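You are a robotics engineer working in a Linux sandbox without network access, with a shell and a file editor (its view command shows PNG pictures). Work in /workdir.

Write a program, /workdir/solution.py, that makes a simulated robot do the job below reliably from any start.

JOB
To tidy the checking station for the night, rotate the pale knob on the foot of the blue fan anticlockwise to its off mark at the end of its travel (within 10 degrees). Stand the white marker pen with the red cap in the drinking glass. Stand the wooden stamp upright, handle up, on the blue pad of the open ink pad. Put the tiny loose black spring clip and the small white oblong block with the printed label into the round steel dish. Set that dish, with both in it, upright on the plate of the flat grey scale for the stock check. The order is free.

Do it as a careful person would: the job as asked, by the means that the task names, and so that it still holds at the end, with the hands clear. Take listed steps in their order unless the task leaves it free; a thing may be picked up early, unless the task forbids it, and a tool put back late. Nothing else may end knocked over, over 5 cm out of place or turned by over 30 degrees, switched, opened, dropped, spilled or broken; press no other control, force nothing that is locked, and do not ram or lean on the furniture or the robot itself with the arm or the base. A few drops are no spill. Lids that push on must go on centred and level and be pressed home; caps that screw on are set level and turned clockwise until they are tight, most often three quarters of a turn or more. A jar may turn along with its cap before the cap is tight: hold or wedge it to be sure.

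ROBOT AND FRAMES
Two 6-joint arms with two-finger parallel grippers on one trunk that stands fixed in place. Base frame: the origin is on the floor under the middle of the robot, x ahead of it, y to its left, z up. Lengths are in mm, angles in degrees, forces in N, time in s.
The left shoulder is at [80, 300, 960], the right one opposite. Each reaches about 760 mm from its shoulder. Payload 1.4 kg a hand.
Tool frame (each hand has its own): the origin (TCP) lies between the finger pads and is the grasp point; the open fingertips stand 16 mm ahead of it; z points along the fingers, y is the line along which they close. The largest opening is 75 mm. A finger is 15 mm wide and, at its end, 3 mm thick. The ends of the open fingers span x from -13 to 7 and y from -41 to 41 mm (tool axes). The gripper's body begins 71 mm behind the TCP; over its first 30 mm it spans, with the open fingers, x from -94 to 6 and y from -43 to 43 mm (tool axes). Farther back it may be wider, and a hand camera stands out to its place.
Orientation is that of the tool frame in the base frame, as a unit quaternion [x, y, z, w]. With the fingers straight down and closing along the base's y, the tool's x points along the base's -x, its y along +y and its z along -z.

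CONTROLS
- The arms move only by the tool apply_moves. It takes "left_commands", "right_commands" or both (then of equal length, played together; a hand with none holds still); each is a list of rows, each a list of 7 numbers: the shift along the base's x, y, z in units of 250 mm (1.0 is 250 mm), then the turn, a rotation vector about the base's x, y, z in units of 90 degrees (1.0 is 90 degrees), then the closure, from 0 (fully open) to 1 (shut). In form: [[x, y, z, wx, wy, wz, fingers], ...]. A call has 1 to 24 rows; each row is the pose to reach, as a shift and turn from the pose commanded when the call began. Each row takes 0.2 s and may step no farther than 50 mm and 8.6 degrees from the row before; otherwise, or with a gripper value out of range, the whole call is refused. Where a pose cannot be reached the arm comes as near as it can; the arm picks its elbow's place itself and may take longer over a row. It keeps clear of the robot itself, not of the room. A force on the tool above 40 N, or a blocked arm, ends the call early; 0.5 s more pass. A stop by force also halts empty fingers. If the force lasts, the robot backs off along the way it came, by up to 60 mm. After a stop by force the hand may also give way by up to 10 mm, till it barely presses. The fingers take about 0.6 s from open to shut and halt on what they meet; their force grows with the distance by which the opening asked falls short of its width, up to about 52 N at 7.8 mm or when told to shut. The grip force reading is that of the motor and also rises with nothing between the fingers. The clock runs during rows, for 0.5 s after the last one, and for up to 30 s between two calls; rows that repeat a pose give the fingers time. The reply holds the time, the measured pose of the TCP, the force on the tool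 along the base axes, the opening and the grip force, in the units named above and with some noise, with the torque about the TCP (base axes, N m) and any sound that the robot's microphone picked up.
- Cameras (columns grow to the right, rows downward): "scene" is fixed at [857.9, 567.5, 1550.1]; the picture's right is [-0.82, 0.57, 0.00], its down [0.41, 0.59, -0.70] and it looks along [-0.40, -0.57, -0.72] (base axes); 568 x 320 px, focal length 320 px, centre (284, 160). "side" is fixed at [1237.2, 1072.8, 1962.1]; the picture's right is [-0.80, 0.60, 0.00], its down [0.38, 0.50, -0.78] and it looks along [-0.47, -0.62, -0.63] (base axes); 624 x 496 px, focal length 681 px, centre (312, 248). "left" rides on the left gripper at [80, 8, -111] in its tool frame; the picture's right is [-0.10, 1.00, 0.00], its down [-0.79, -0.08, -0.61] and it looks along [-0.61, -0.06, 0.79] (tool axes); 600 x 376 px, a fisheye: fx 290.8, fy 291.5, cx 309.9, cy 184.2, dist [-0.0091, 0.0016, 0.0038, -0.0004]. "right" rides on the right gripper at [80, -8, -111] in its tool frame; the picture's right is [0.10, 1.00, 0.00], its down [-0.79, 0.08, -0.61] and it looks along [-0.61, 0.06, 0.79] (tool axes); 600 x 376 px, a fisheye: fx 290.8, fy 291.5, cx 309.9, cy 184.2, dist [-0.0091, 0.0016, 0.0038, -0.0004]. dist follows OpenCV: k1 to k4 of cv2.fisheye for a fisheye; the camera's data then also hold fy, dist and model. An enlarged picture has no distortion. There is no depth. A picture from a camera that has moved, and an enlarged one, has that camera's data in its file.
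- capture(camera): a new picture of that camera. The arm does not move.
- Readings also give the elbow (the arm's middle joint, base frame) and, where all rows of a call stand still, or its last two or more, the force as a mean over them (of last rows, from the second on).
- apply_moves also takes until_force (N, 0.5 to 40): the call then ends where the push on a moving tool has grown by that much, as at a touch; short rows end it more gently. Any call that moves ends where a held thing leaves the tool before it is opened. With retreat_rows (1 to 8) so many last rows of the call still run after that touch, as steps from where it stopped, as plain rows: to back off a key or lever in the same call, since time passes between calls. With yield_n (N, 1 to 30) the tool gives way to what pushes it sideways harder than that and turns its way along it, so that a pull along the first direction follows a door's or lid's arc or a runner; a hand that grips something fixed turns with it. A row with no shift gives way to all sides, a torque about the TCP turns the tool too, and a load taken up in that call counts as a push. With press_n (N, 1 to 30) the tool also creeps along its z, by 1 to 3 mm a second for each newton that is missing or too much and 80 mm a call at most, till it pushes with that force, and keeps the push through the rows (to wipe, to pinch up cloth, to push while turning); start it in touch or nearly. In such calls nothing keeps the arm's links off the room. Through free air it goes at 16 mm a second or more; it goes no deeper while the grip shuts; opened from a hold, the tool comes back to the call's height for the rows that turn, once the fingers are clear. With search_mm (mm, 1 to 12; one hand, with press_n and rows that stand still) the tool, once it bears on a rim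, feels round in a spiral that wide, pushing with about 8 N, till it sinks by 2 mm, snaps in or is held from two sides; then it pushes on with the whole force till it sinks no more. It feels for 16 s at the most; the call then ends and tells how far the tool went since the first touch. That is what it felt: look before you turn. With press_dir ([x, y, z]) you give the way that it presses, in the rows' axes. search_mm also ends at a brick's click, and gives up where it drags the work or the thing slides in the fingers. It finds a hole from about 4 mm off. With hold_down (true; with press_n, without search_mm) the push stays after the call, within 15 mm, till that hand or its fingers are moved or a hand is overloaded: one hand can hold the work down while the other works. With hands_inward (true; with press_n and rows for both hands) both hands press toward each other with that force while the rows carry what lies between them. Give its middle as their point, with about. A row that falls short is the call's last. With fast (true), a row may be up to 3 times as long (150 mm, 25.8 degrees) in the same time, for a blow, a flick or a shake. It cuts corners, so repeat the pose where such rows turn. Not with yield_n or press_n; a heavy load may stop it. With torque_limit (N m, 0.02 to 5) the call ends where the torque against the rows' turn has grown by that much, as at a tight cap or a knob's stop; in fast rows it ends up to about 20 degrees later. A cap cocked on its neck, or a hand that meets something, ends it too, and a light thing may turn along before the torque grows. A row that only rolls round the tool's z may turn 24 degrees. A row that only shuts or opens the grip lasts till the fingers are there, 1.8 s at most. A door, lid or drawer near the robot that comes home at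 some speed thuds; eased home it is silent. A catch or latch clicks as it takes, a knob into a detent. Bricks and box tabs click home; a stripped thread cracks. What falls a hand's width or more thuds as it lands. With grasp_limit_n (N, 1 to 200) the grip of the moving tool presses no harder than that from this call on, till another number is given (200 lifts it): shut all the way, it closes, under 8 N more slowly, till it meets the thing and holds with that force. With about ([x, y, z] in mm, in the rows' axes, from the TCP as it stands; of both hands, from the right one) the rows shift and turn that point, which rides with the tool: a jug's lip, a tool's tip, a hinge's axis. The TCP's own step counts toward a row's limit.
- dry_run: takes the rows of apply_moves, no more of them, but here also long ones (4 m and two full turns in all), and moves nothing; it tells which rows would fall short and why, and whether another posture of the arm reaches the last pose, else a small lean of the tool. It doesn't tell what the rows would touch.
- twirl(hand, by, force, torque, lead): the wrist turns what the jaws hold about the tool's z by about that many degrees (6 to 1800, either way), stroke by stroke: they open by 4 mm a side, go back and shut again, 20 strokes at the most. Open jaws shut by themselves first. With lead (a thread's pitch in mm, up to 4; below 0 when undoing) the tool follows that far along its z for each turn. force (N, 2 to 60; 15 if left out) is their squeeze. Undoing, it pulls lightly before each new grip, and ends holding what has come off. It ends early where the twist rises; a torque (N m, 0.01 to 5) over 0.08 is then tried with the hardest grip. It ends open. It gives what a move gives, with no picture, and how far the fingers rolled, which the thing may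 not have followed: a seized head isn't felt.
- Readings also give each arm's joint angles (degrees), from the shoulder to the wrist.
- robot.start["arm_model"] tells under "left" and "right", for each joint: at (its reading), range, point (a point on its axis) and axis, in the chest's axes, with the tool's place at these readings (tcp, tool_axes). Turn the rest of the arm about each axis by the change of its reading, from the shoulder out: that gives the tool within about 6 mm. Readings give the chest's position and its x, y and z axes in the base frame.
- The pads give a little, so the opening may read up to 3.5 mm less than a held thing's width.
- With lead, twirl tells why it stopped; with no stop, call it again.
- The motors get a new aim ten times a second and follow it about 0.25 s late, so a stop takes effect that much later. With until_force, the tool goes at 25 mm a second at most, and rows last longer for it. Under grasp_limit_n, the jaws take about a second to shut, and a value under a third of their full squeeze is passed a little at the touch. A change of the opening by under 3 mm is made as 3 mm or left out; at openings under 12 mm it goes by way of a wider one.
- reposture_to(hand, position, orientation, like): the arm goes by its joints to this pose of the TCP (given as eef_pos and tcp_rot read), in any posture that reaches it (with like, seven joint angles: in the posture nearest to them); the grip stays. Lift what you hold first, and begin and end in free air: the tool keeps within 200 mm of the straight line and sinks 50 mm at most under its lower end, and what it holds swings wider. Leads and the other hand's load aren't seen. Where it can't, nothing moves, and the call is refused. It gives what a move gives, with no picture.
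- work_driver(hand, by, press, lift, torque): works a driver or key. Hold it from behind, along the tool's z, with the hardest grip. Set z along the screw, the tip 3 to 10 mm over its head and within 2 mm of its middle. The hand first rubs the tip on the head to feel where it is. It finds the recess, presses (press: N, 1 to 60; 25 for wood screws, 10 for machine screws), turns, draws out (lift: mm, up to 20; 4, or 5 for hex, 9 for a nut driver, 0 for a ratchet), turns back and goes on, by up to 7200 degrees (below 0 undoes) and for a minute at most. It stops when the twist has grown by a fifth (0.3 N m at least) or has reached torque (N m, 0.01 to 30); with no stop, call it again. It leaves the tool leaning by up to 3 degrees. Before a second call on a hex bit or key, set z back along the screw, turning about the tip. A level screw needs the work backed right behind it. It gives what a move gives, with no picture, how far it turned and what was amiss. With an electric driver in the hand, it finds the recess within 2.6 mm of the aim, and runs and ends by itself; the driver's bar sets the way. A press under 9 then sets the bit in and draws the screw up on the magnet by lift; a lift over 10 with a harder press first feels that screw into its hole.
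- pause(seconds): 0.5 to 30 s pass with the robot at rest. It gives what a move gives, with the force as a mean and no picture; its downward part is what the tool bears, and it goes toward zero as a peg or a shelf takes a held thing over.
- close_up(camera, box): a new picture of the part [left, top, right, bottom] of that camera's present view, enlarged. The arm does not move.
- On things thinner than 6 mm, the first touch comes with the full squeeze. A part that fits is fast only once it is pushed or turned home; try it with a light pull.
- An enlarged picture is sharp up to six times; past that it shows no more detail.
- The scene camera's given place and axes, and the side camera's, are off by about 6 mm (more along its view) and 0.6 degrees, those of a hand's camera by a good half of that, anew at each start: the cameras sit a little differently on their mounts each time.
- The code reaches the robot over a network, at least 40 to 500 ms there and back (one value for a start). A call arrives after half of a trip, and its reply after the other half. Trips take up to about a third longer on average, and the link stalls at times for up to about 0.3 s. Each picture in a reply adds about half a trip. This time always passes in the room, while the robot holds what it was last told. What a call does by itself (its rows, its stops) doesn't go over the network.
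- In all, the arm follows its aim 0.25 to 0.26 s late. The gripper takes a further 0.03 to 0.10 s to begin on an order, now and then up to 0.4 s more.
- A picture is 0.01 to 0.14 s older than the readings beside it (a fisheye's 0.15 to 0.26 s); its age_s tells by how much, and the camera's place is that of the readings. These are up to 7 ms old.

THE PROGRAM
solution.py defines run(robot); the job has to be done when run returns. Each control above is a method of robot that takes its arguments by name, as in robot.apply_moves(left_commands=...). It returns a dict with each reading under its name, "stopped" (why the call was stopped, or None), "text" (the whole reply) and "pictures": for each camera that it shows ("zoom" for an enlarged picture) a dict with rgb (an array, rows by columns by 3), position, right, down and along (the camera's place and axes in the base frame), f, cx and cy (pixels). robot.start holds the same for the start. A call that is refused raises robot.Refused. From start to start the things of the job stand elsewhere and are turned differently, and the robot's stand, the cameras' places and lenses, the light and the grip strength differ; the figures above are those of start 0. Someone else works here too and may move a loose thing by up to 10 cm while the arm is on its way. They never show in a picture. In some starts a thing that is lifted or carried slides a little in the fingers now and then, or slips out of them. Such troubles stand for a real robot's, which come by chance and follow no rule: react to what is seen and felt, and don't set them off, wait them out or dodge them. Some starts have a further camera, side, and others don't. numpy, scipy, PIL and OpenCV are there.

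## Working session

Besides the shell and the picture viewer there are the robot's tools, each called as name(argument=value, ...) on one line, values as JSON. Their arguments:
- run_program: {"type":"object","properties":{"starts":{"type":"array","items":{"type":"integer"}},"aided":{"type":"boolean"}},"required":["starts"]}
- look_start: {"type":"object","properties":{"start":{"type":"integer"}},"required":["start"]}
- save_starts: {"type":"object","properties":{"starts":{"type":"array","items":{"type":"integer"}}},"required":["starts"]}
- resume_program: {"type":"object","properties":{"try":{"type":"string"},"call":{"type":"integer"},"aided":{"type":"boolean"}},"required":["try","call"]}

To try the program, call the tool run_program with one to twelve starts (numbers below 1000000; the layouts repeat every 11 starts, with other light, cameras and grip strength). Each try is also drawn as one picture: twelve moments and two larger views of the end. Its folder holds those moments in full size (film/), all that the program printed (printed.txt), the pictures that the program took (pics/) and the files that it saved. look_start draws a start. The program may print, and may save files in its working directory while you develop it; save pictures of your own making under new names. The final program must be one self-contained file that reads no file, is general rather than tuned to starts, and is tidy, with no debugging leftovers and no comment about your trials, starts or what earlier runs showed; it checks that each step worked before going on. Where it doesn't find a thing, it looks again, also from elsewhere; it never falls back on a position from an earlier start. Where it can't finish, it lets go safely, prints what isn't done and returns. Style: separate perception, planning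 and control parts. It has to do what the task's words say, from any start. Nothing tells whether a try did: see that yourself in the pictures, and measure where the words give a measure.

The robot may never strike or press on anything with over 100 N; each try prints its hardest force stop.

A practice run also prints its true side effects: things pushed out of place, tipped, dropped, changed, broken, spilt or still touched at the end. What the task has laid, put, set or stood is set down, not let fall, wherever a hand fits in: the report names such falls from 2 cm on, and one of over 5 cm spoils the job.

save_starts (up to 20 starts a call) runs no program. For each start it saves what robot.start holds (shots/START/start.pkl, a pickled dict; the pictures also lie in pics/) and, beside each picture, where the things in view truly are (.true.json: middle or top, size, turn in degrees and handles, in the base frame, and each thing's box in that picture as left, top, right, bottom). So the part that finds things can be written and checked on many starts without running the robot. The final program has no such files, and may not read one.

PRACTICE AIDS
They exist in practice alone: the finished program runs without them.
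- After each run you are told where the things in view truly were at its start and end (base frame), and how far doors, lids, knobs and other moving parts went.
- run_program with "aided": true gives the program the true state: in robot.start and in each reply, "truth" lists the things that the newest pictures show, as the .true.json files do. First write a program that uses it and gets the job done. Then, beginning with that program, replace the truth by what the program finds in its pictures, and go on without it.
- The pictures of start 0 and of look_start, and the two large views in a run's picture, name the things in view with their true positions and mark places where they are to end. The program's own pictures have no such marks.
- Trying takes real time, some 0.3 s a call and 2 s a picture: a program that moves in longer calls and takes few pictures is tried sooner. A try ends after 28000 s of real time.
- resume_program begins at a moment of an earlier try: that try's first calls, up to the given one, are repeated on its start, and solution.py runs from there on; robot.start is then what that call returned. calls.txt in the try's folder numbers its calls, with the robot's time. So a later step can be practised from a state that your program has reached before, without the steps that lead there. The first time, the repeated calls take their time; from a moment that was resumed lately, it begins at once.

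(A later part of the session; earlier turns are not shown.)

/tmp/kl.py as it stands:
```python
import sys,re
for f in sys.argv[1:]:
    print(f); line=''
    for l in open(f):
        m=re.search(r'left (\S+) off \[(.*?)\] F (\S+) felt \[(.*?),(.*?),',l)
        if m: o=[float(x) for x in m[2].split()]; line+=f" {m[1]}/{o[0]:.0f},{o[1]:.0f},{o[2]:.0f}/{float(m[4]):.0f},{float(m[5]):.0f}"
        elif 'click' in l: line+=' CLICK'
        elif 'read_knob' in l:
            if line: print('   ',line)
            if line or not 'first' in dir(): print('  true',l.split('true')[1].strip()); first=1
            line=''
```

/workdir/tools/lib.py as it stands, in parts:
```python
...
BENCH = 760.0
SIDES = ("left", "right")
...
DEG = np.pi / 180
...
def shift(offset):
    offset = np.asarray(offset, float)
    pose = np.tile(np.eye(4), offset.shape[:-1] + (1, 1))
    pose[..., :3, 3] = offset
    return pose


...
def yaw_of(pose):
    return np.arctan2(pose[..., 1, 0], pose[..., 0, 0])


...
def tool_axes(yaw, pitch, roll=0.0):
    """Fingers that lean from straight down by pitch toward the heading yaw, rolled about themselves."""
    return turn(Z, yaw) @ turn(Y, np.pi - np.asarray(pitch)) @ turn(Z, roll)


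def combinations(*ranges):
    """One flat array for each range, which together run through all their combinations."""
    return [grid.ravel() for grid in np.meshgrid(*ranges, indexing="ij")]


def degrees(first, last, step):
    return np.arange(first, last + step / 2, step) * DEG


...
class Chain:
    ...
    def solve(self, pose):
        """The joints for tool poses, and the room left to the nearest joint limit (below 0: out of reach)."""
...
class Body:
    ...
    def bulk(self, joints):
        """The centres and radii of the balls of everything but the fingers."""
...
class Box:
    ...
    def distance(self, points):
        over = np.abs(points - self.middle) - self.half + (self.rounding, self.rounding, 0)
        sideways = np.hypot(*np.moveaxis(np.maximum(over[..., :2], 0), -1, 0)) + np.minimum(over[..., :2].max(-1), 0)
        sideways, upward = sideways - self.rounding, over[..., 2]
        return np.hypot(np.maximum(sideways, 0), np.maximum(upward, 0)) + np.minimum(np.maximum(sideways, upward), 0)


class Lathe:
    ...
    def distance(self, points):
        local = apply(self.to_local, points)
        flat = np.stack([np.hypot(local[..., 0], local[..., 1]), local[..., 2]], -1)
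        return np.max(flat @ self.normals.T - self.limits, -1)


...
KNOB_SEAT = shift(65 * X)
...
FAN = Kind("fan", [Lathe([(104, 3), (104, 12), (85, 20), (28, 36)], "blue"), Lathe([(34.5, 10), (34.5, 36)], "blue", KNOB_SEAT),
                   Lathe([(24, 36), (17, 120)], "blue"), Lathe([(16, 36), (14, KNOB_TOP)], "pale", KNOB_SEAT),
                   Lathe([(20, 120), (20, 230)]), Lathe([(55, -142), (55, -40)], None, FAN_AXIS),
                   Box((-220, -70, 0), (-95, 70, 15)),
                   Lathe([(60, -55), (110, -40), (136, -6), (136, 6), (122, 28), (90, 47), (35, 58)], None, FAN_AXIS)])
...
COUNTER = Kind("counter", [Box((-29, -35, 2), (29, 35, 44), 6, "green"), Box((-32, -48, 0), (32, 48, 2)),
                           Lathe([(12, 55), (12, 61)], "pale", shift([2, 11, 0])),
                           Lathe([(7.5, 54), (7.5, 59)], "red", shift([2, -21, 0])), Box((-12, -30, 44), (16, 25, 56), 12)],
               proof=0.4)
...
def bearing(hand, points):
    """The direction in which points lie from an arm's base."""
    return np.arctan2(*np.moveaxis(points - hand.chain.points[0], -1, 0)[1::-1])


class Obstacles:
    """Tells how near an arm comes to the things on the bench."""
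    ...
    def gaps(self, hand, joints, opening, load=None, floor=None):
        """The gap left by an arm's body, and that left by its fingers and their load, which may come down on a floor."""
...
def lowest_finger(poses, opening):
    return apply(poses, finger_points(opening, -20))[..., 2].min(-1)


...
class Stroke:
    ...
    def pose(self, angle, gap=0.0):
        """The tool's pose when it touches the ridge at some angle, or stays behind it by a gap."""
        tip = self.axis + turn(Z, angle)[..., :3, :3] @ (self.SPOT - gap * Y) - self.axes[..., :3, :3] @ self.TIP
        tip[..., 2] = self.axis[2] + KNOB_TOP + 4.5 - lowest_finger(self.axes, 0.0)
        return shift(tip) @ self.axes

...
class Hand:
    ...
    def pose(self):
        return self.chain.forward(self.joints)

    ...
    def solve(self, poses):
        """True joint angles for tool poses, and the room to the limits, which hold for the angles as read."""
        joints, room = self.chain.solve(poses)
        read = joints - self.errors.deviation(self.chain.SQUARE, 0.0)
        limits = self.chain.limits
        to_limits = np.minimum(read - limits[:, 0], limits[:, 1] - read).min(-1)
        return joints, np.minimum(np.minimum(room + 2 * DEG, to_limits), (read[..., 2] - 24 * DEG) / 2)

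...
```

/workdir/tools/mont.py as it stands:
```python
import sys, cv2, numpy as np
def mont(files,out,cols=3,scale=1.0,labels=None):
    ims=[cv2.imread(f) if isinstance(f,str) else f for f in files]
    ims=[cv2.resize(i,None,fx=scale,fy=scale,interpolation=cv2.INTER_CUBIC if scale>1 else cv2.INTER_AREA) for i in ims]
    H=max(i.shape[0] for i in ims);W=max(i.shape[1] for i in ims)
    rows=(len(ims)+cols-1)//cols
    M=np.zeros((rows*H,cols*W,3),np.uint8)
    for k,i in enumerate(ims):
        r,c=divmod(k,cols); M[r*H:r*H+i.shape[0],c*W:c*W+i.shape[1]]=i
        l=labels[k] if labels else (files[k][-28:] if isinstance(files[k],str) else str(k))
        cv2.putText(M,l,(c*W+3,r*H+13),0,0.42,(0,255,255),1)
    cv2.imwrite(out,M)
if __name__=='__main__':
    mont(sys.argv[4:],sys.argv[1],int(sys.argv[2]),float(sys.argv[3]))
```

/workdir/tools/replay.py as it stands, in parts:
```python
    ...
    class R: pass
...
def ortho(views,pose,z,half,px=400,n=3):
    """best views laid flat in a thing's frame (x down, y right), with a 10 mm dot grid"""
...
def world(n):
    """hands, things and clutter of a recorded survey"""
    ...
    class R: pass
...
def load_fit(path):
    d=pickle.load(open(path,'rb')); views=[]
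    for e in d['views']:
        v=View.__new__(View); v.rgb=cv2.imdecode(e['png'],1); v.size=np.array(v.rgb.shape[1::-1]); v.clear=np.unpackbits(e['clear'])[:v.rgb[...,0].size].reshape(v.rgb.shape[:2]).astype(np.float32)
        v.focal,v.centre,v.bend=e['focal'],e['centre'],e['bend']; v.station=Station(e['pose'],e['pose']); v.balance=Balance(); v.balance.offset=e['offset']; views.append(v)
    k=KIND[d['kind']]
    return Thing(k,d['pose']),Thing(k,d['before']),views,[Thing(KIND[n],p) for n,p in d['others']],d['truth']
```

```bash
cd /workdir && cat > /tmp/k2.py <<'EOF'
import sys,glob; sys.path.insert(0,'/workdir/tools')
from replay import *
ims=[];lab=[]
for f in sorted(glob.glob('runs/00[89]_start*/fit_*[0-9]_knob.pkl'))[::3]:
    t,b,vs,o,T=load_fit(f)
    ims.append(ortho(vs,shift(t.place),36,42,250,2)); lab.append(f[5:8]+' '+f[14:17]+' '+f.split('_')[-2]+' '+str(T.get('desk fan speed dial',{}).get('now')))
mont(ims,'v/a.png',5,labels=lab)
EOF
python /tmp/k2.py; grep -h read_knob runs/00[89]_start*/log.txt | cut -c1-150 | head -60
```

```text
[57 120s] read_knob knob [ 726.4 -131.1  760. ] yaw -122 tilt 0 q0.80 setting 67.6 true 80.0 
[67 137s] read_knob knob [ 725.9 -131.3  760. ] yaw -132 tilt 0 q0.68 setting 77.6 true 80.0 
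[104 187s] read_knob knob [ 726.5 -130.8  760. ] yaw -114 tilt 0 q0.67 setting 59.2 true 59.9 
[108 197s] read_knob knob [ 726.2 -131.3  760. ] yaw -126 tilt 0 q0.61 setting 71.1 true 60.0 
[147 249s] read_knob knob [ 726.8 -130.4  760. ] yaw -115 tilt 0 q0.82 setting 60.7 true 60.0 
[156 264s] read_knob knob [ 726.9 -130.9  760. ] yaw -117 tilt 0 q0.69 setting 61.8 true 60.0 
[177 297s] read_knob knob [ 726.8 -130.6  760. ] yaw -115 tilt 0 q0.74 setting 60.6 true 60.0 
[187 313s] read_knob knob [ 726.4 -130.9  760. ] yaw -116 tilt 0 q0.64 setting 60.8 true 60.0 
[220 359s] read_knob knob [ 727.  -130.5  760. ] yaw 103 tilt 0 q0.74 setting 21.8 true 42.5 
[229 374s] read_knob knob [ 726.6 -130.5  760. ] yaw 104 tilt 0 q0.66 setting 21.1 true 42.5 
[261 421s] read_knob knob [ 727.2 -130.   760. ] yaw 124 tilt 0 q0.76 setting 1.6 true 0.0 
[52 106s] read_knob knob [ 748.7 -101.2  760. ] yaw -138 tilt 0 q0.88 setting 82.6 true 80.0 
[55 111s] read_knob knob [ 749.8 -100.9  760. ] yaw -137 tilt 0 q0.70 setting 82.2 true 80.0 
[78 139s] read_knob knob [ 748.1 -101.4  760. ] yaw 111 tilt 0 q0.72 setting 14.0 true 39.8 
[81 144s] read_knob knob [ 748.2 -101.5  760. ] yaw 110 tilt 0 q0.59 setting 14.6 true 39.8 
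[111 180s] read_knob knob [ 748.2 -102.   760. ] yaw 145 tilt 0 q0.73 setting -19.8 true 19.4 
[114 184s] read_knob knob [ 748.1 -101.4  760. ] yaw -104 tilt 0 q0.59 setting 48.6 true 19.4 
[141 216s] read_knob knob [ 750.5 -101.2  760. ] yaw 127 tilt 0 q0.79 setting -2.1 true 0.0 
[59 112s] read_knob knob [ 680.2 -289.4  760. ] yaw -133 tilt 0 q0.72 setting 73.5 true 80.0 
[68 126s] read_knob knob [ 680.1 -289.7  760. ] yaw -133 tilt 0 q0.59 setting 73.3 true 80.0 
[102 168s] read_knob knob [ 679.9 -289.7  760. ] yaw -135 tilt 0 q0.70 setting 75.5 true 70.9 
[111 183s] read_knob knob [ 679.6 -289.5  760. ] yaw -125 tilt 0 q0.56 setting 64.8 true 70.4 
[151 230s] read_knob knob [ 679.5 -288.5  760. ] yaw -118 tilt 0 q0.73 setting 58.5 true 60.0 
[160 244s] read_knob knob [ 679.2 -288.6  760. ] yaw -119 tilt 0 q0.60 setting 59.4 true 60.0 
[188 281s] read_knob knob [ 679.4 -289.2  760. ] yaw -133 tilt 0 q0.61 setting 73.6 true 59.9 
[197 296s] read_knob knob [ 679.2 -288.7  760. ] yaw -163 tilt 0 q0.55 setting 103.3 true 60.0 
[229 336s] read_knob knob [ 679.2 -288.2  760. ] yaw -119 tilt 0 q0.74 setting 59.0 true 59.9 
[238 351s] read_knob knob [ 678.9 -288.2  760. ] yaw -122 tilt 0 q0.60 setting 62.6 true 60.0 
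[267 389s] read_knob knob [ 678.9 -288.4  760. ] yaw -90 tilt 0 q0.72 setting 30.6 true 59.9 
[276 404s] read_knob knob [ 678.9 -288.4  760. ] yaw -90 tilt 0 q0.58 setting 29.9 true 60.0 
[304 441s] read_knob knob [ 686.6 -287.   760. ] yaw 109 tilt 0 q0.69 setting 11.3 true 9.3 
[313 455s] read_knob knob [ 686.2 -287.   760. ] yaw 109 tilt 0 q0.57 setting 11.5 true 9.3 
[340 492s] read_knob knob [ 686.3 -287.1  760. ] yaw 120 tilt 0 q0.70 setting 0.1 true 0.0 
[62 125s] read_knob knob [ 726.2 -130.8  760. ] yaw -140 tilt 0 q0.98 setting 84.8 true 80.0 
[102 189s] read_knob knob [ 725.9 -130.9  760. ] yaw -113 tilt 0 q0.98 setting 58.3 true 59.9 
[139 251s] read_knob knob [ 726.2 -131.   760. ] yaw -114 tilt 0 q0.99 setting 59.0 true 60.0 
[177 312s] read_knob knob [ 726.2 -131.   760. ] yaw -90 tilt 0 q0.98 setting 34.9 true 34.1 
[201 359s] read_knob knob [ 726.5 -130.9  760. ] yaw 124 tilt 0 q0.97 setting 0.5 true 0.0 
[55 107s] read_knob knob [ 748.8 -101.9  760. ] yaw -132 tilt 0 q0.99 setting 77.7 true 80.0 
[78 150s] read_knob knob [ 749.  -101.7  760. ] yaw -114 tilt 0 q0.99 setting 59.4 true 59.7 
[104 192s] read_knob knob [ 748.8 -101.9  760. ] yaw 67 tilt 0 q0.99 setting 58.9 true 59.8 
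[136 240s] read_knob knob [ 748.6 -101.7  760. ] yaw -114 tilt 0 q0.99 setting 59.5 true 59.8 
[162 283s] read_knob knob [ 749.  -101.4  760. ] yaw -111 tilt 0 q0.99 setting 57.3 true 59.8 
[190 329s] read_knob knob [ 748.4 -101.8  760. ] yaw -113 tilt 0 q0.99 setting 58.8 true 59.9 
[224 376s] read_knob knob [ 748.8 -101.3  760. ] yaw -114 tilt 0 q0.99 setting 59.6 true 59.8 
[248 419s] read_knob knob [ 748.8 -101.2  760. ] yaw -114 tilt 0 q0.99 setting 59.5 true 59.7 
[274 462s] read_knob knob [ 748.6 -101.2  760. ] yaw -114 tilt 0 q0.99 setting 59.4 true 59.8 
[305 511s] read_knob knob [ 748.2 -101.4  760. ] yaw -114 tilt 0 q0.99 setting 59.4 true 59.8 
[767 1262s] read_knob knob [ 752.  -103.1  760. ] yaw 68 tilt 0 q0.99 setting 58.3 true 60.0 
[790 1307s] read_knob knob [ 751.6 -103.5  760. ] yaw 67 tilt 0 q0.99 setting 58.6 true 59.8 
[817 1357s] read_knob knob [ 751.2 -103.7  760. ] yaw 67 tilt 0 q0.99 setting 58.7 true 59.9 
[846 1409s] read_knob knob [ 751.2 -103.7  760. ] yaw -113 tilt 0 q0.99 setting 59.1 true 59.9 
[880 1466s] read_knob knob [ 751.6 -103.5  760. ] yaw 67 tilt 0 q0.99 setting 58.8 true 59.9 
[909 1519s] read_knob knob [ 751.5 -103.6  760. ] yaw 67 tilt 0 q0.99 setting 58.8 true 59.9 
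[930 1563s] read_knob knob [ 751.3 -103.6  760. ] yaw 67 tilt 0 q0.99 setting 58.8 true 59.8 
[966 1621s] read_knob knob [ 751.6 -103.6  760. ] yaw -113 tilt 0 q0.99 setting 59.1 true 59.9 
[1000 1678s] read_knob knob [ 751.4 -103.5  760. ] yaw -113 tilt 0 q0.99 setting 59.2 true 59.9 
[1033 1734s] read_knob knob [ 751.5 -103.6  760. ] yaw 67 tilt 0 q0.99 setting 59.0 true 59.9 
[1291 2263s] read_knob knob [ 750.8 -103.4  760. ] yaw 68 tilt 0 q0.99 setting 58.3 true 60.0 
[1318 2318s] read_knob knob [ 750.  -104.1  760. ] yaw 67 tilt 0 q0.99 setting 59.3 true 59.9 
```

View /workdir/v/a.png

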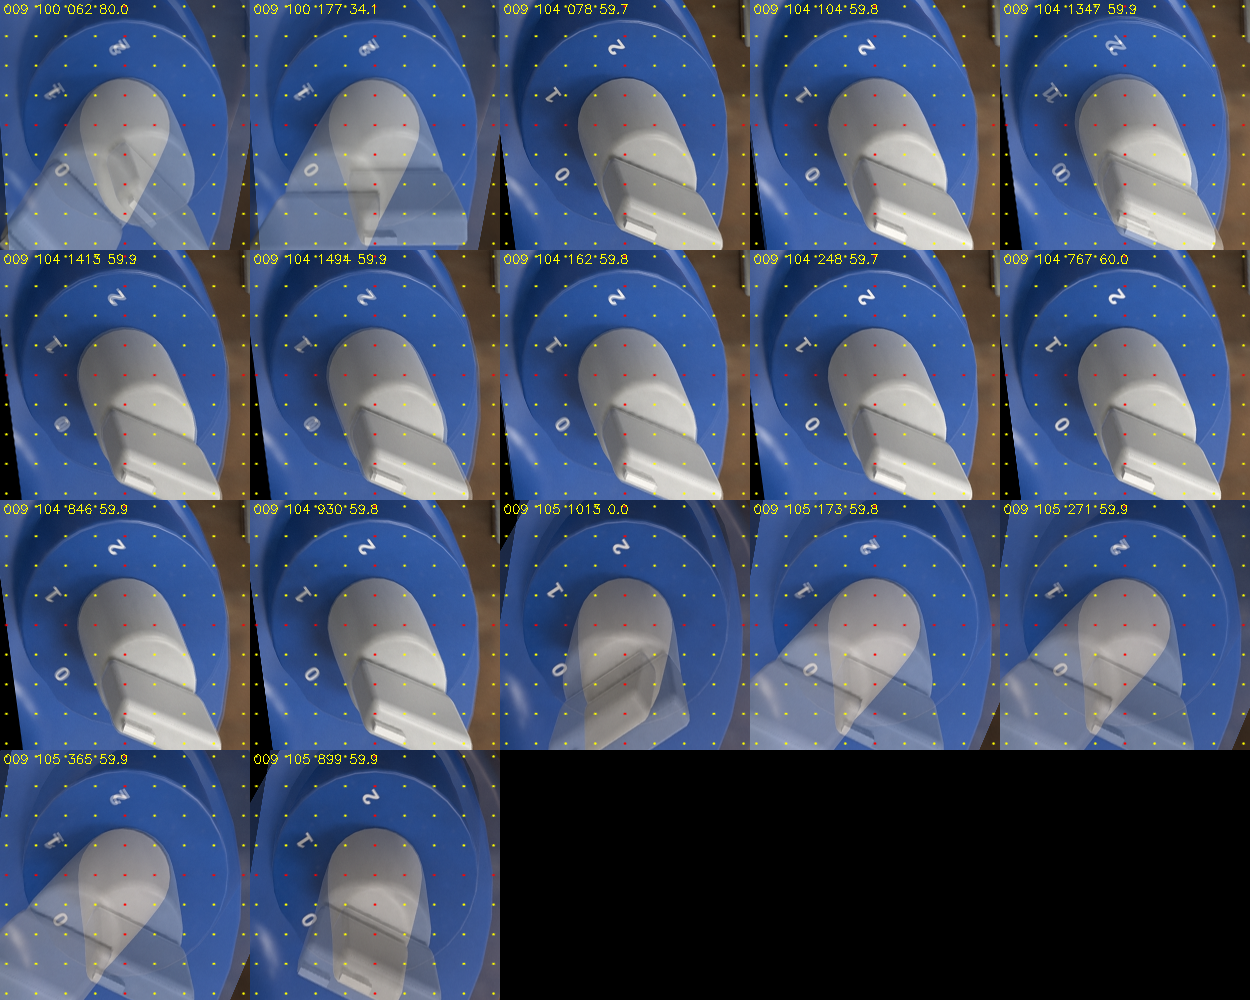

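```bash
cd /workdir && cat > /tmp/g1.py <<'EOF'
import sys; sys.path.insert(0,'/workdir/tools')
from replay import *
for n in range(100,111):
    hands,T,cl=world(n); fan=T[FAN]; axis=(fan.pose@KNOB_SEAT)[:3,3]
    ob=Obstacles(T.values(),cl)
    for side in SIDES:
        hand=hands[side]; ahead=bearing(hand,axis)
        ys=degrees(-70,70,5); ps=degrees(25,75,5)
        yaws,pitches=combinations(ys,ps)
        axes=tool_axes(ahead+yaws,pitches)
        tip=axis-axes[:,:3,:3]@np.array([0,0,10.])
        tip[:,2]=axis[2]+38-lowest_finger(axes,30.)
        poses=shift(tip)@axes
        j,room=hand.solve(poses)
        ob2=Obstacles([t for t in T.values()],cl)
        body,fing=ob2.gaps(hand,j,44.,None,axis[2]+50)
        ok=(room>0.5*DEG)&(body>4)
        if ok.any():
            print(n,side,axis[:2].round(),'dist',round(np.hypot(*(axis-hand.chain.points[0])[:2])),'bearing',round(np.degrees(ahead)))
            B=body.reshape(len(ys),-1);R=np.degrees(room).reshape(len(ys),-1)
            for k,p in enumerate(ps):
                row=''.join('r' if R[i,k]<.5 else 'x' if B[i,k]<4 else str(min(int(B[i,k]/4),9)) for i in range(len(ys)))
                if any(c.isdigit() for c in row): print('   p',round(np.degrees(p)),row)
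EOF
OMP_NUM_THREADS=1 python /tmp/g1.py
```

```text
102 right [ 682. -136.] dist 643 bearing 15
   p 65 rrr1xxxxxxxxxxxxxxxxxxxxxxrrr
105 right [ 680. -288.] dist 620 bearing 1
   p 60 rr1121xxxxxxxxxxxxxxxxxxxxxrr
   p 65 rrxx11xxxxxxxxxxxxxxxxxxxxxrr
106 left [687. -76.] dist 731 bearing -31
   p 65 rrrrrrrrrrxx11xxxxxrrrrrrrrrr
107 right [ 679. -132.] dist 641 bearing 15
   p 65 rrr1xxxxxxxxxxxxxxxxxxxxxxrrr
109 left [683. -80.] dist 730 bearing -31
   p 65 rrrrrrrrrrrx11xxxxrrrrrrrrrrr
```

```bash
cd /workdir && cat > /tmp/g2.py <<'EOF'
import sys; sys.path.insert(0,'/workdir/tools')
from replay import *
for n in (100,104,105):
    hands,T,cl=world(n); fan=T[FAN]; axis=(fan.pose@KNOB_SEAT)[:3,3]
    hand=hands['right']; ahead=bearing(hand,axis); print(n,axis,np.degrees(ahead),np.degrees(yaw_of(fan.pose)),T[COUNTER].place, np.degrees(hand.chain.limits).round().tolist())
    for yaw in (-50,-30,-10,10,30):
      out=[]
      for p in (40,45,50,55,60,65,70):
        axes=tool_axes(np.array([ahead+yaw*DEG]),np.array([p*DEG]))
        tip=axis-axes[:,:3,:3]@np.array([0,0,10.]); tip[:,2]=axis[2]+38-lowest_finger(axes,30.)
        j,room=hand.solve(shift(tip)@axes); c,r=hand.body.bulk(j[0])
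        g={k.name:(t.distance(c)-r) for k,t in T.items()}; g['bench']=c[:,2]-BENCH-r; g['clutter']=cl.distance(c)-r
        k=min(g,key=lambda k:g[k].min()); i=g[k].argmin()
        out.append(f"p{p} r{np.degrees(room[0]):.0f} {k[:5]}#{i} {g[k].min():.0f}")
      print('  ',yaw,' | '.join(out))
print(hand.body.on_tool[0].round().tolist())
EOF
OMP_NUM_THREADS=1 python /tmp/g2.py
```

```text
100 [ 728.76 -131.49  760.  ] 14.150576935114518 123.15434384664745 [709.53 -14.53 760.  ] [[-148.0, 173.0], [-88.0, 118.0], [2.0, 175.0], [-88.0, 88.0], [2.0, 178.0], [-118.0, 118.0]]
   -50 p40 r-6 fan#16 3 | p45 r-6 fan#16 4 | p50 r-6 fan#16 7 | p55 r-6 fan#15 10 | p60 r-6 scale#4 0 | p65 r-6 scale#0 -6 | p70 r-6 bench#4 -9
   -30 p40 r-6 fan#15 -21 | p45 r-6 fan#15 -26 | p50 r-6 fan#15 -26 | p55 r-1 fan#15 -23 | p60 r8 fan#15 -13 | p65 r13 scale#4 -8 | p70 r17 bench#4 -9
   -10 p40 r-6 fan#15 -39 | p45 r-6 fan#15 -44 | p50 r3 fan#15 -44 | p55 r11 fan#15 -37 | p60 r16 fan#15 -29 | p65 r20 fan#15 -20 | p70 r23 fan#15 -10
   10 p40 r-6 fan#49 -57 | p45 r-6 fan#49 -60 | p50 r3 fan#49 -60 | p55 r11 fan#49 -53 | p60 r16 fan#49 -42 | p65 r20 fan#15 -34 | p70 r23 fan#15 -25
   30 p40 r-6 fan#49 -78 | p45 r-6 fan#49 -86 | p50 r-6 fan#49 -86 | p55 r-1 fan#49 -78 | p60 r9 fan#49 -70 | p65 r13 fan#49 -57 | p70 r17 fan#49 -43
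104 [ 750.4 -105.2  760. ] 15.762425747382212 125.63448758410159 [725.89  11.23 760.  ] [[-148.0, 173.0], [-88.0, 118.0], [2.0, 175.0], [-88.0, 88.0], [2.0, 178.0], [-118.0, 118.0]]
   -50 p40 r-5 fan#17 21 | p45 r-5 fan#17 22 | p50 r-5 scale#5 23 | p55 r-5 scale#4 12 | p60 r-5 scale#4 -1 | p65 r-5 scale#4 -9 | p70 r-5 scale#14 -11
   -30 p40 r-5 fan#16 1 | p45 r-5 fan#15 -4 | p50 r-5 fan#15 -8 | p55 r-5 fan#15 -8 | p60 r-5 fan#15 -5 | p65 r-5 scale#4 -8 | p70 r5 bench#4 -9
   -10 p40 r-5 fan#15 -19 | p45 r-5 fan#15 -26 | p50 r-5 fan#15 -30 | p55 r-5 fan#15 -32 | p60 r4 fan#15 -28 | p65 r11 fan#15 -20 | p70 r15 fan#15 -10
   10 p40 r-5 fan#49 -40 | p45 r-5 fan#49 -43 | p50 r-5 fan#49 -45 | p55 r-5 fan#49 -47 | p60 r4 fan#49 -41 | p65 r11 fan#15 -33 | p70 r15 fan#15 -25
   30 p40 r-5 fan#49 -55 | p45 r-5 fan#49 -61 | p50 r-5 fan#49 -67 | p55 r-5 fan#49 -69 | p60 r-5 fan#49 -64 | p65 r-5 fan#49 -56 | p70 r5 fan#49 -43
105 [ 679.87 -288.41  760.  ] 1.0712786467556281 123.16742580764107 [ 661.09 -169.43  760.  ] [[-148.0, 173.0], [-88.0, 118.0], [2.0, 175.0], [-88.0, 88.0], [2.0, 178.0], [-118.0, 118.0]]
   -50 p40 r-6 fan#16 -27 | p45 r0 fan#16 -22 | p50 r8 fan#16 -13 | p55 r13 fan#16 -2 | p60 r16 fan#16 8 | p65 r19 bench#4 6 | p70 r22 bench#4 -9
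   -30 p40 r11 fan#15 -43 | p45 r17 fan#15 -34 | p50 r21 fan#15 -24 | p55 r25 fan#15 -14 | p60 r28 fan#15 -3 | p65 r30 scale#0 -6 | p70 r32 bench#4 -9
   -10 p40 r16 fan#15 -50 | p45 r22 fan#15 -44 | p50 r26 fan#15 -36 | p55 r29 fan#15 -28 | p60 r32 fan#15 -19 | p65 r34 fan#15 -9 | p70 r36 scale#14 -10
   10 p40 r16 fan#49 -67 | p45 r22 fan#49 -57 | p50 r26 fan#15 -47 | p55 r29 fan#15 -41 | p60 r32 fan#15 -33 | p65 r35 fan#15 -25 | p70 r36 fan#15 -15
   30 p40 r11 fan#49 -95 | p45 r17 fan#49 -92 | p50 r21 fan#49 -86 | p55 r25 fan#49 -77 | p60 r28 fan#49 -66 | p65 r30 fan#49 -50 | p70 r32 fan#49 -34
[[100.0, -19.0, -122.0], [89.0, -18.0, -108.0], [86.0, -18.0, -133.0], [75.0, -17.0, -119.0], [102.0, -1.0, -122.0], [91.0, -0.0, -108.0], [87.0, 0.0, -133.0], [76.0, 1.0, -119.0], [-10.0, 0.0, -121.0], [6.0, -2.0, -121.0], [23.0, -3.0, -121.0], [39.0, -5.0, -121.0], [55.0, -6.0, -121.0], [72.0, -8.0, -121.0], [88.0, -9.0, -121.0], [-86.0, -38.0, -81.0], [-86.0, -13.0, -81.0], [-86.0, 13.0, -81.0], [-86.0, 38.0, -81.0], [-58.0, -38.0, -81.0], [-58.0, -13.0, -81.0], [-58.0, 13.0, -81.0], [-58.0, 38.0, -81.0], [-30.0, -38.0, -81.0], [-30.0, -13.0, -81.0], [-30.0, 13.0, -81.0], [-30.0, 38.0, -81.0], [-2.0, -38.0, -81.0], [-2.0, -13.0, -81.0], [-2.0, 13.0, -81.0], [-2.0, 38.0, -81.0], [-84.0, 0.0, -102.0], [-44.0, 0.0, -110.0], [-44.0, 0.0, -135.0], [-44.0, 0.0, -160.0], [-44.0, 0.0, -185.0]]
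```

```bash
cd /workdir && python /tmp/kl.py runs/009_start100/log.txt runs/009_start105/log.txt | cut -c1-330; python /tmp/kl.py runs/009_start104/log.txt | head -12 | cut -c1-330; grep -h plan_stroke runs/009_start10*/log.txt | cut -c1-150 | awk 'NR%3==1' | head -14; cat /tmp/p6.py
```

```text
runs/009_start100/log.txt
  true 80.0
     75/-0,-0,0/2,3 CLICK 54/0,0,-1/-9,-2 51/1,3,-4/-5,0 49/1,4,-4/-10,-2 38/1,8,-3/-6,0
  true 59.9
     55/-0,-1,-1/-7,-2 52/0,0,-4/-9,-1 49/1,2,-4/-8,-1 45/1,3,-3/-10,-1 40/1,4,-3/-11,-1 27/-1,8,-3/-8,-1
  true 60.0
     51/-0,-0,4/-7,-1 27/-0,1,5/-7,-2 -18/-2,2,6/-11,-3
  true 34.1
     20/0,-0,5/-8,-3 -1/-0,0,5/-8,-3 CLICK -17/-1,1,6/-9,-4
  true 0.0
runs/009_start105/log.txt
     84/1,0,-1/-6,2 74/-0,-0,-3/-4,2 74/0,0,-2/-6,1 72/0,0,-2/-9,1 70/1,1,-2/-9,3 69/1,1,-2/-9,2 68/2,2,-2/-9,3 67/2,2,-2/-11,3
  true 71.0
     CLICK 61/-0,-1,1/-7,-0 65/-0,-0,-2/-10,0 66/-0,-0,-3/-10,1 63/0,0,-2/-10,0 62/0,0,-2/-13,1 60/1,1,-1/-12,2 61/1,1,-1/-12,3 60/1,1,-1/-14,3
  true 59.9
     65/-1,-1,-3/-8,-0 64/-0,-0,-2/-8,2 61/-0,-0,-1/-10,1 61/1,1,-1/-11,3 60/1,1,-1/-10,2 57/1,2,-0/-12,3 56/2,3,0/-13,2
  true 59.8
     62/-0,-1,-1/-8,1 60/0,-0,-1/-12,0 59/0,0,-1/-12,2 59/1,2,-1/-11,2 57/1,1,0/-12,2 56/1,2,1/-13,2 55/2,3,1/-13,2
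  true 59.9
     61/-0,-0,-0/-9,-0 62/-0,-0,-2/-10,2 62/0,0,-2/-11,1 58/1,1,-0/-10,2 60/1,2,-1/-12,3 59/1,2,-1/-10,2 56/1,2,-0/-13,3
  true 59.9
     63/-0,-1,-1/-9,1 62/-0,-1,-1/-11,1 61/-0,-0,-0/-10,2 61/0,0,-0/-12,2 56/-0,-0,1/-13,1 58/1,1,1/-13,3 54/1,2,2/-15,3
  true 59.9
     62/-1,-1,-3/-9,-0 61/-0,-1,-3/-12,1 59/0,-0,-2/-10,2 58/0,0,-1/-12,1 57/1,2,-1/-10,3 56/1,2,-0/-13,2 49/2,4,1/-10,4
  true 59.9
     61/-0,-1,-1/-8,1 62/-0,-0,-2/-10,1 60/0,0,-2/-12,1 60/0,0,-1/-11,1 56/1,2,-1/-14,2 57/2,3,-1/-12,2 53/2,3,0/-14,2
  true 59.9
     61/-1,-1,-2/-9,1 60/0,0,-1/-8,2 60/0,1,-1/-9,1 59/1,1,-1/-11,2 57/1,2,-0/-13,2 55/1,2,0/-12,3 54/2,4,0/-13,3
  true 59.9
     58/-0,-1,0/-8,1 63/-0,-1,-3/-9,-0 62/0,0,-2/-9,2 60/1,1,-2/-8,2 58/1,2,-1/-11,2 55/1,2,0/-11,2 56/2,3,-0/-10,2 54/2,3,0/-13,3
  true 60.0
     56/-0,-1,-1/-6,1 55/-0,-0,-4/-8,0 54/0,0,-4/-10,0 52/1,1,-3/-10,1 51/1,2,-3/-10,1 50/1,3,-3/-11,2 48/2,4,-3/-13,3 42/1,6,-3/-14,2
  true 59.9
     53/-1,-2,-1/-6,1 52/-0,-0,-4/-7,1 49/0,1,-4/-10,1 46/1,3,-4/-11,2 44/1,5,-3/-12,2 33/0,8,-3/-12,3
  true 59.9
     56/-0,-1,-1/-5,1 55/-1,-2,-5/-9,1 55/-1,-2,-4/-9,0 54/-1,-2,-4/-9,1 53/-1,-2,-4/-13,2 53/-1,-2,-4/-12,2 53/-1,-2,-4/-14,1 52/-1,-2,-4/-14,2
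  true 59.9
     55/-0,-1,0/-7,0 55/-0,-0,-3/-7,1 54/0,0,-4/-8,1 53/0,1,-4/-8,2 52/1,1,-3/-10,0 50/1,2,-3/-11,2 49/1,4,-3/-11,1 47/2,5,-3/-13,2
  true 59.9
     53/-0,0,4/-8,2 34/0,1,4/-7,0 21/0,-0,1/-8,1 CLICK -6/-1,1,3/-6,-0 -11/-0,0,4/-9,-0
  true 0.0
runs/009_start104/log.txt
  true 80.0
     79/-1,-1,-1/-4,0 79/0,0,-0/-6,-2 77/1,1,-0/-7,0 69/1,2,-0/-7,0 CLICK 51/0,1,-2/-8,-1 50/1,2,-3/-10,-1 49/1,2,-3/-12,-1 48/1,2,-3/-12,-2 45/1,3,-3/-11,-1 33/-0,8,-1/-6,1
  true 59.7
     55/0,0,-0/-8,-2 54/1,1,-4/-10,-2 53/1,2,-4/-14,-3 52/1,2,-3/-10,-1 51/1,3,-3/-10,-1 50/1,2,-3/-10,0 45/1,3,-3/-12,-1 33/-0,8,-1/-10,-0
  true 59.8
     56/-0,-1,-0/-9,-2 54/-0,-0,-4/-2,1 53/-0,-1,-5/-12,-3 52/-0,-1,-5/-8,-0 51/-0,-1,-4/-12,-2 50/-0,-1,-4/-9,-0 49/-0,-1,-4/-13,-0 48/0,-1,-4/-12,-1
  true 59.8
     54/-1,-2,2/-17,-5 50/-0,-1,3/-5,1 48/0,0,4/-13,-1 50/0,0,-4/-11,-0 48/1,2,-3/-12,-0 47/1,3,-3/-8,0 43/1,5,-3/-9,-1 34/-0,7,-2/-12,-0
  true 59.8
     58/-0,-1,-1/-8,-1 57/-0,-1,-3/-9,-2 57/-0,-1,-4/-10,-2 55/-0,-1,-4/-11,-1 53/-0,-1,-4/-11,-2 52/-0,-1,-3/-12,-1 51/-0,-1,-4/-10,-0 50/-0,-1,-3/-9,-0
  true 59.9
[62 125s] plan_stroke cost 1.8 start -140 yaw -6 r [ 701.2 -129.2  826.2] p69 j5 27 j6 -33 r22 
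[177 312s] plan_stroke cost 1.9 start -90 yaw -1 r [ 706.6 -140.4  826.2] p69 j5 20 j6 -36 r23 
[104 192s] plan_stroke cost 1.7 start -113 yaw 1 r [ 725.5 -107.7  826.2] p69 j5 20 j6 -37 r16 
[190 329s] plan_stroke cost 1.7 start -113 yaw 1 r [ 725.1 -107.6  826.2] p69 j5 20 j6 -37 r16 
[274 462s] plan_stroke cost 1.7 start -114 yaw 1 r [ 725.3 -106.9  826.2] p69 j5 20 j6 -37 r16 
[790 1307s] plan_stroke cost 1.5 start -113 yaw 1 r [ 728.  -109.4  825.5] p72 j5 21 j6 -38 r17 
[880 1466s] plan_stroke cost 1.5 start -113 yaw 1 r [ 728.  -109.3  825.5] p72 j5 21 j6 -38 r17 
[966 1621s] plan_stroke cost 1.5 start -113 yaw 1 r [ 727.9 -109.3  825.5] p72 j5 21 j6 -38 r17 
[1291 2263s] plan_stroke cost 1.4 start -112 yaw 1 r [ 727.3 -109.3  825.5] p72 j5 21 j6 -38 r17 
[1380 2438s] plan_stroke cost 1.4 start -114 yaw 1 r [ 726.8 -109.6  825.5] p72 j5 21 j6 -38 r17 
[1465 2609s] plan_stroke cost 1.4 start -113 yaw 1 r [ 727.1 -109.5  825.5] p72 j5 21 j6 -38 r17 
[68 119s] plan_stroke cost 1.3 start -133 yaw -19 r [ 656.  -286.3  826.2] p69 j5 28 j6 -33 r35 
[173 291s] plan_stroke cost 1.4 start -116 yaw -19 r [ 656.4 -289.4  826.2] p69 j5 28 j6 -33 r35 
[271 457s] plan_stroke cost 1.3 start -117 yaw -19 r [ 655.7 -288.9  826.2] p69 j5 28 j6 -33 r35 
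import sys; sys.path.insert(0,'/workdir/tools')
from replay import *
for n in sys.argv[1:]:
    hands,T,cl=world(n); h=hands['right']; ob=Obstacles(T.values(),cl)
    knob=Thing(KNOB,T[FAN].pose@KNOB_SEAT@turn(Z,-60*DEG))
    s,c=plan_stroke(h,knob,60*DEG,ob); P=s.pose(s.start)
    print(n,'y axis',P[:3,1],'x axis',P[:3,0])
    R=inverse(standing(*knob.place,s.start))
    print(apply(R@P,box_corners((-7,-3,16),(6,3,16))[::2]).round(1))
    J=h.chain.jacobian(h.solve(P)[0],P[:3,3])[:3]/1000; C=J@np.diag(1/h.STIFFNESS)@J.T*1000; w,v=np.linalg.eigh(C); print('N/mm',1/w,v.T.round(2).tolist())
```

```bash
cd /workdir && grep -vE "calib|plan_route" runs/008_start104/log.txt | sed -n 2,48p | cut -c1-140; ls runs/008_start104 | grep -v fit_; grep -n "def push_round" -A22 runs/008_start104/solution.py 2>/dev/null
```

```text
[52 106s] read_knob knob [ 748.7 -101.2  760. ] yaw -138 tilt 0 q0.88 setting 82.6 true 80.0 
[52 106s] plan_stroke cost 2.3 start -138 yaw 1 r [ 723.8 -102.2  822.7] p69 j5 21 j6 -37 r15 
[55 111s] read_knob knob [ 749.8 -100.9  760. ] yaw -137 tilt 0 q0.70 setting 82.2 true 80.0 
[56 115s] line [721.5 -98.2 827.7] miss [0.3 0.1 2.8] 
[58 117s] settle [0.3 0.4 0.9] 
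[59 119s] line [721.5 -98.2 822.7] miss [-0.9  0.2  1.2] 
[60 120s] settle [-0.1 -0.1 -0.7] 
[61 121s] angle left 93 off [-2.3 -1.4 -0.2] F 0.0 felt [-6.5, -1.1, 2.4] 
[62 122s] angle left 92 off [-2.  -1.3 -0.1] F 0.7 felt [-4.7, -0.2, 2.4] 
[63 123s] angle left 91 off [-2.2 -1.5 -0.1] F 1.4 felt [-2.8, 1.9, 1.2] 
[64 124s] angle left 89 off [-1.9 -1.4 -0.1] F 2.1 felt [-5.1, 2.3, 1.5] 
[65 125s] angle left 86 off [-1.6 -1.3 -0.1] F 2.8 felt [-4.4, 3.6, 1.9] 
[66 126s] angle left 85 off [-1.7 -1.4 -0.2] F 3.5 felt [-1.8, 4.7, 0.3] 
[67 128s] angle left 83 off [-1.6 -1.4 -0.2] F 4.2 felt [-7.5, 3.8, 1.8] 
[68 129s] angle left 81 off [-1.3 -1.2 -0.2] F 4.9 felt [-10.5, 2.5, 2.5] 
[69 130s]   REPLY apply_moves None ['heard: click']
[69 130s] angle left 30 off [  2.6 -29.6   3.1] F 5.6 felt [1.5, 0.3, 0.3] 
[70 132s] line [ 721.  -140.5  841.7] miss [-0.8  0.2 -6.1] 
[78 139s] read_knob knob [ 748.1 -101.4  760. ] yaw 111 tilt 0 q0.72 setting 14.0 true 39.8 
[78 139s] plan_stroke cost 2.5 start -69 yaw 6 r [ 733.2 -114.6  822.7] p69 j5 14 j6 -40 r16 
[81 144s] read_knob knob [ 748.2 -101.5  760. ] yaw 110 tilt 0 q0.59 setting 14.6 true 39.8 
[82 148s] line [ 728.6 -116.5  827.7] miss [-0.5 -0.7  2.9] 
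[83 149s] settle [ 0.2 -0.4 -0.1] 
[84 151s] line [ 728.6 -116.5  822.7] miss [0.4 1.2 3.8] 
[85 152s] settle [-0.7  0.9  0.2] 
[86 153s] angle left 33 off [ 0.3 -5.2 -4.4] F 0.0 felt [-11.6, -3.0, 2.4] 
[87 154s] angle left 33 off [ 0.3 -5.  -4.3] F 0.7 felt [-9.5, -2.2, 2.9] 
[88 156s] angle left 30 off [ 0.6 -4.4 -3.5] F 1.4 felt [-8.0, -1.9, 0.6] 
[89 157s] angle left 30 off [ 0.6 -4.6 -3.2] F 2.1 felt [-3.3, 0.1, 0.1] 
[90 158s] angle left 30 off [ 0.6 -4.6 -3.1] F 2.8 felt [-4.4, -0.2, 0.4] 
[91 159s] angle left 29 off [ 0.6 -4.1 -2.5] F 3.5 felt [2.0, 1.8, -2.1] 
[92 160s] angle left 29 off [ 0.6 -3.8 -2.3] F 4.2 felt [2.3, 1.5, -2.4] 
[93 161s] angle left 28 off [ 0.6 -3.6 -1.9] F 4.9 felt [-3.8, -0.4, -1.6] 
[94 162s] angle left 26 off [ 0.6 -3.  -1.5] F 5.6 felt [-4.6, -1.7, -1.9] 
[95 163s] angle left 15 off [ 0.2 -0.3  5.4] F 6.3 felt [0.1, 1.0, -1.8] 
[96 164s] angle left 13 off [0.  0.1 5.7] F 5.0 felt [-9.2, -2.8, 1.1] 
[97 166s] angle left -30 off [-3.5  1.5 16.9] F 5.7 felt [-5.7, -1.8, 0.2] 
[98 168s] line [ 726.5 -113.3  855.5] miss [-2.2 -0.5 -5.9] 
[111 180s] read_knob knob [ 748.2 -102.   760. ] yaw 145 tilt 0 q0.73 setting -19.8 true 19.4 
[111 180s] plan_stroke cost 2.8 start -35 yaw 6 r [ 741.1 -114.7  822.7] p69 j5 13 j6 -40 r14 
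[114 184s] read_knob knob [ 748.1 -101.4  760. ] yaw -104 tilt 0 q0.59 setting 48.6 true 19.4 
[115 188s] line [ 738.  -118.1  827.7] miss [-1.5  0.2  2.4] 
[116 189s]   REPLY apply_moves None ['heard: click']
[118 192s] settle [ 0.7 -0.6  0.6] 
[119 194s] line [ 738.  -118.1  822.7] miss [ 0.4 -0.1  5.6] 
[123 198s] settle [ 0.9 -0.6  4.5] 
[124 199s] angle left -5 off [ 4.  -4.3  6.3] F 0.0 felt [-13.7, -3.8, 3.6] 
calls.txt
film
film.png
log.txt
pics
printed.txt
solution.py
1638:def push_round(hand, stroke, most=9.0):
1639-    """Pushes the knob's ridge along its arc, harder as long as it stays put, until it is at its stop."""
1640-    start = stroke.pose(stroke.start, 5)
1641-    hand.line(moved(start, 5 * Z), 8)
1642-    hand.settle(moved(start, 5 * Z))
1643-    hand.line(start, 4)
1644-    hand.settle(start)
1645-    angle, force, stalls, trim = stroke.start - 10 * DEG, 0.0, 0, 0.0
1646-    for _ in range(40):
1647-        aim = moved(stroke.pose(min(angle + 16 * DEG, stroke.end + 25 * DEG)), trim * Z)
1648-        hand.force = force * heading(angle + np.pi / 2)
1649-        hand.nudge(aim)
1650-        reached = stroke.angle(hand.pose)
1651-        trim += np.clip(0.5 * (stroke.pose(angle) - hand.pose)[2, 3], -1, 1)
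1652-        stalls = stalls + 1 if reached < angle + 4 * DEG else 0
1653-        force = force + 0.7 if stalls else 0.8 * force
1654-        angle = max(angle, reached)
1655-        off_course = np.linalg.norm((stroke.pose(reached) - hand.pose)[:3, 3]) > 8
1656-        if off_course or force > most or angle > stroke.end + 20 * DEG or (angle > stroke.end - 12 * DEG and stalls > 3):
1657-            break
1658-    hand.force = np.zeros(3)
1659-    hand.line(moved(hand.pose, 16 * Z - 14 * hand.pose[:3, 2] * (1, 1, 0)), 6)
1660-
```

```bash
cd /workdir && grep -h "REPLY" runs/00[89]_start*/log.txt | sed 's/^\[[^]]*\]//' | sort | uniq -c | sort -rn | cut -c1-260; grep -h -B1 -A0 "fingers asked 0" runs/009_start*/log.txt | grep fingers | cut -c1-100; grep -l reposture runs/*/calls.txt; sed -n 1,3p runs/009_start105/calls.txt | cut -c1-200
```

```text
     13    REPLY apply_moves None ['heard: click']
[224 405s] fingers asked 0 got 2.7 force 52.2 
[272 479s] fingers asked 0 got 35.8 force 31.2 
[406 717s] fingers asked 0 got 30.5 force 31.7 
[462 799s] fingers asked 0 got 0.0 force 34.0 
[647 1099s] fingers asked 0 got 16.0 force 29.9 
[336 575s] fingers asked 0 got 2.6 force 57.3 
[393 662s] fingers asked 0 got 2.6 force 56.8 
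[459 748s] fingers asked 0 got 36.3 force 30.5 
[628 1019s] fingers asked 0 got 30.4 force 33.9 
[728 1195s] fingers asked 0 got 15.8 force 33.6 
[414 708s] fingers asked 0 got 4.6 force 58.2 
[473 795s] fingers asked 0 got 4.6 force 58.1 
[537 870s] fingers asked 0 got 35.2 force 33.5 
[583 940s] fingers asked 0 got 5.2 force 30.2 
[711 1170s] fingers asked 0 got 30.4 force 34.8 
[773 1245s] fingers asked 0 got 19.2 force 33.9 
1 2.8 s apply_moves
2 5.7 s apply_moves
3 8.7 s apply_moves
```

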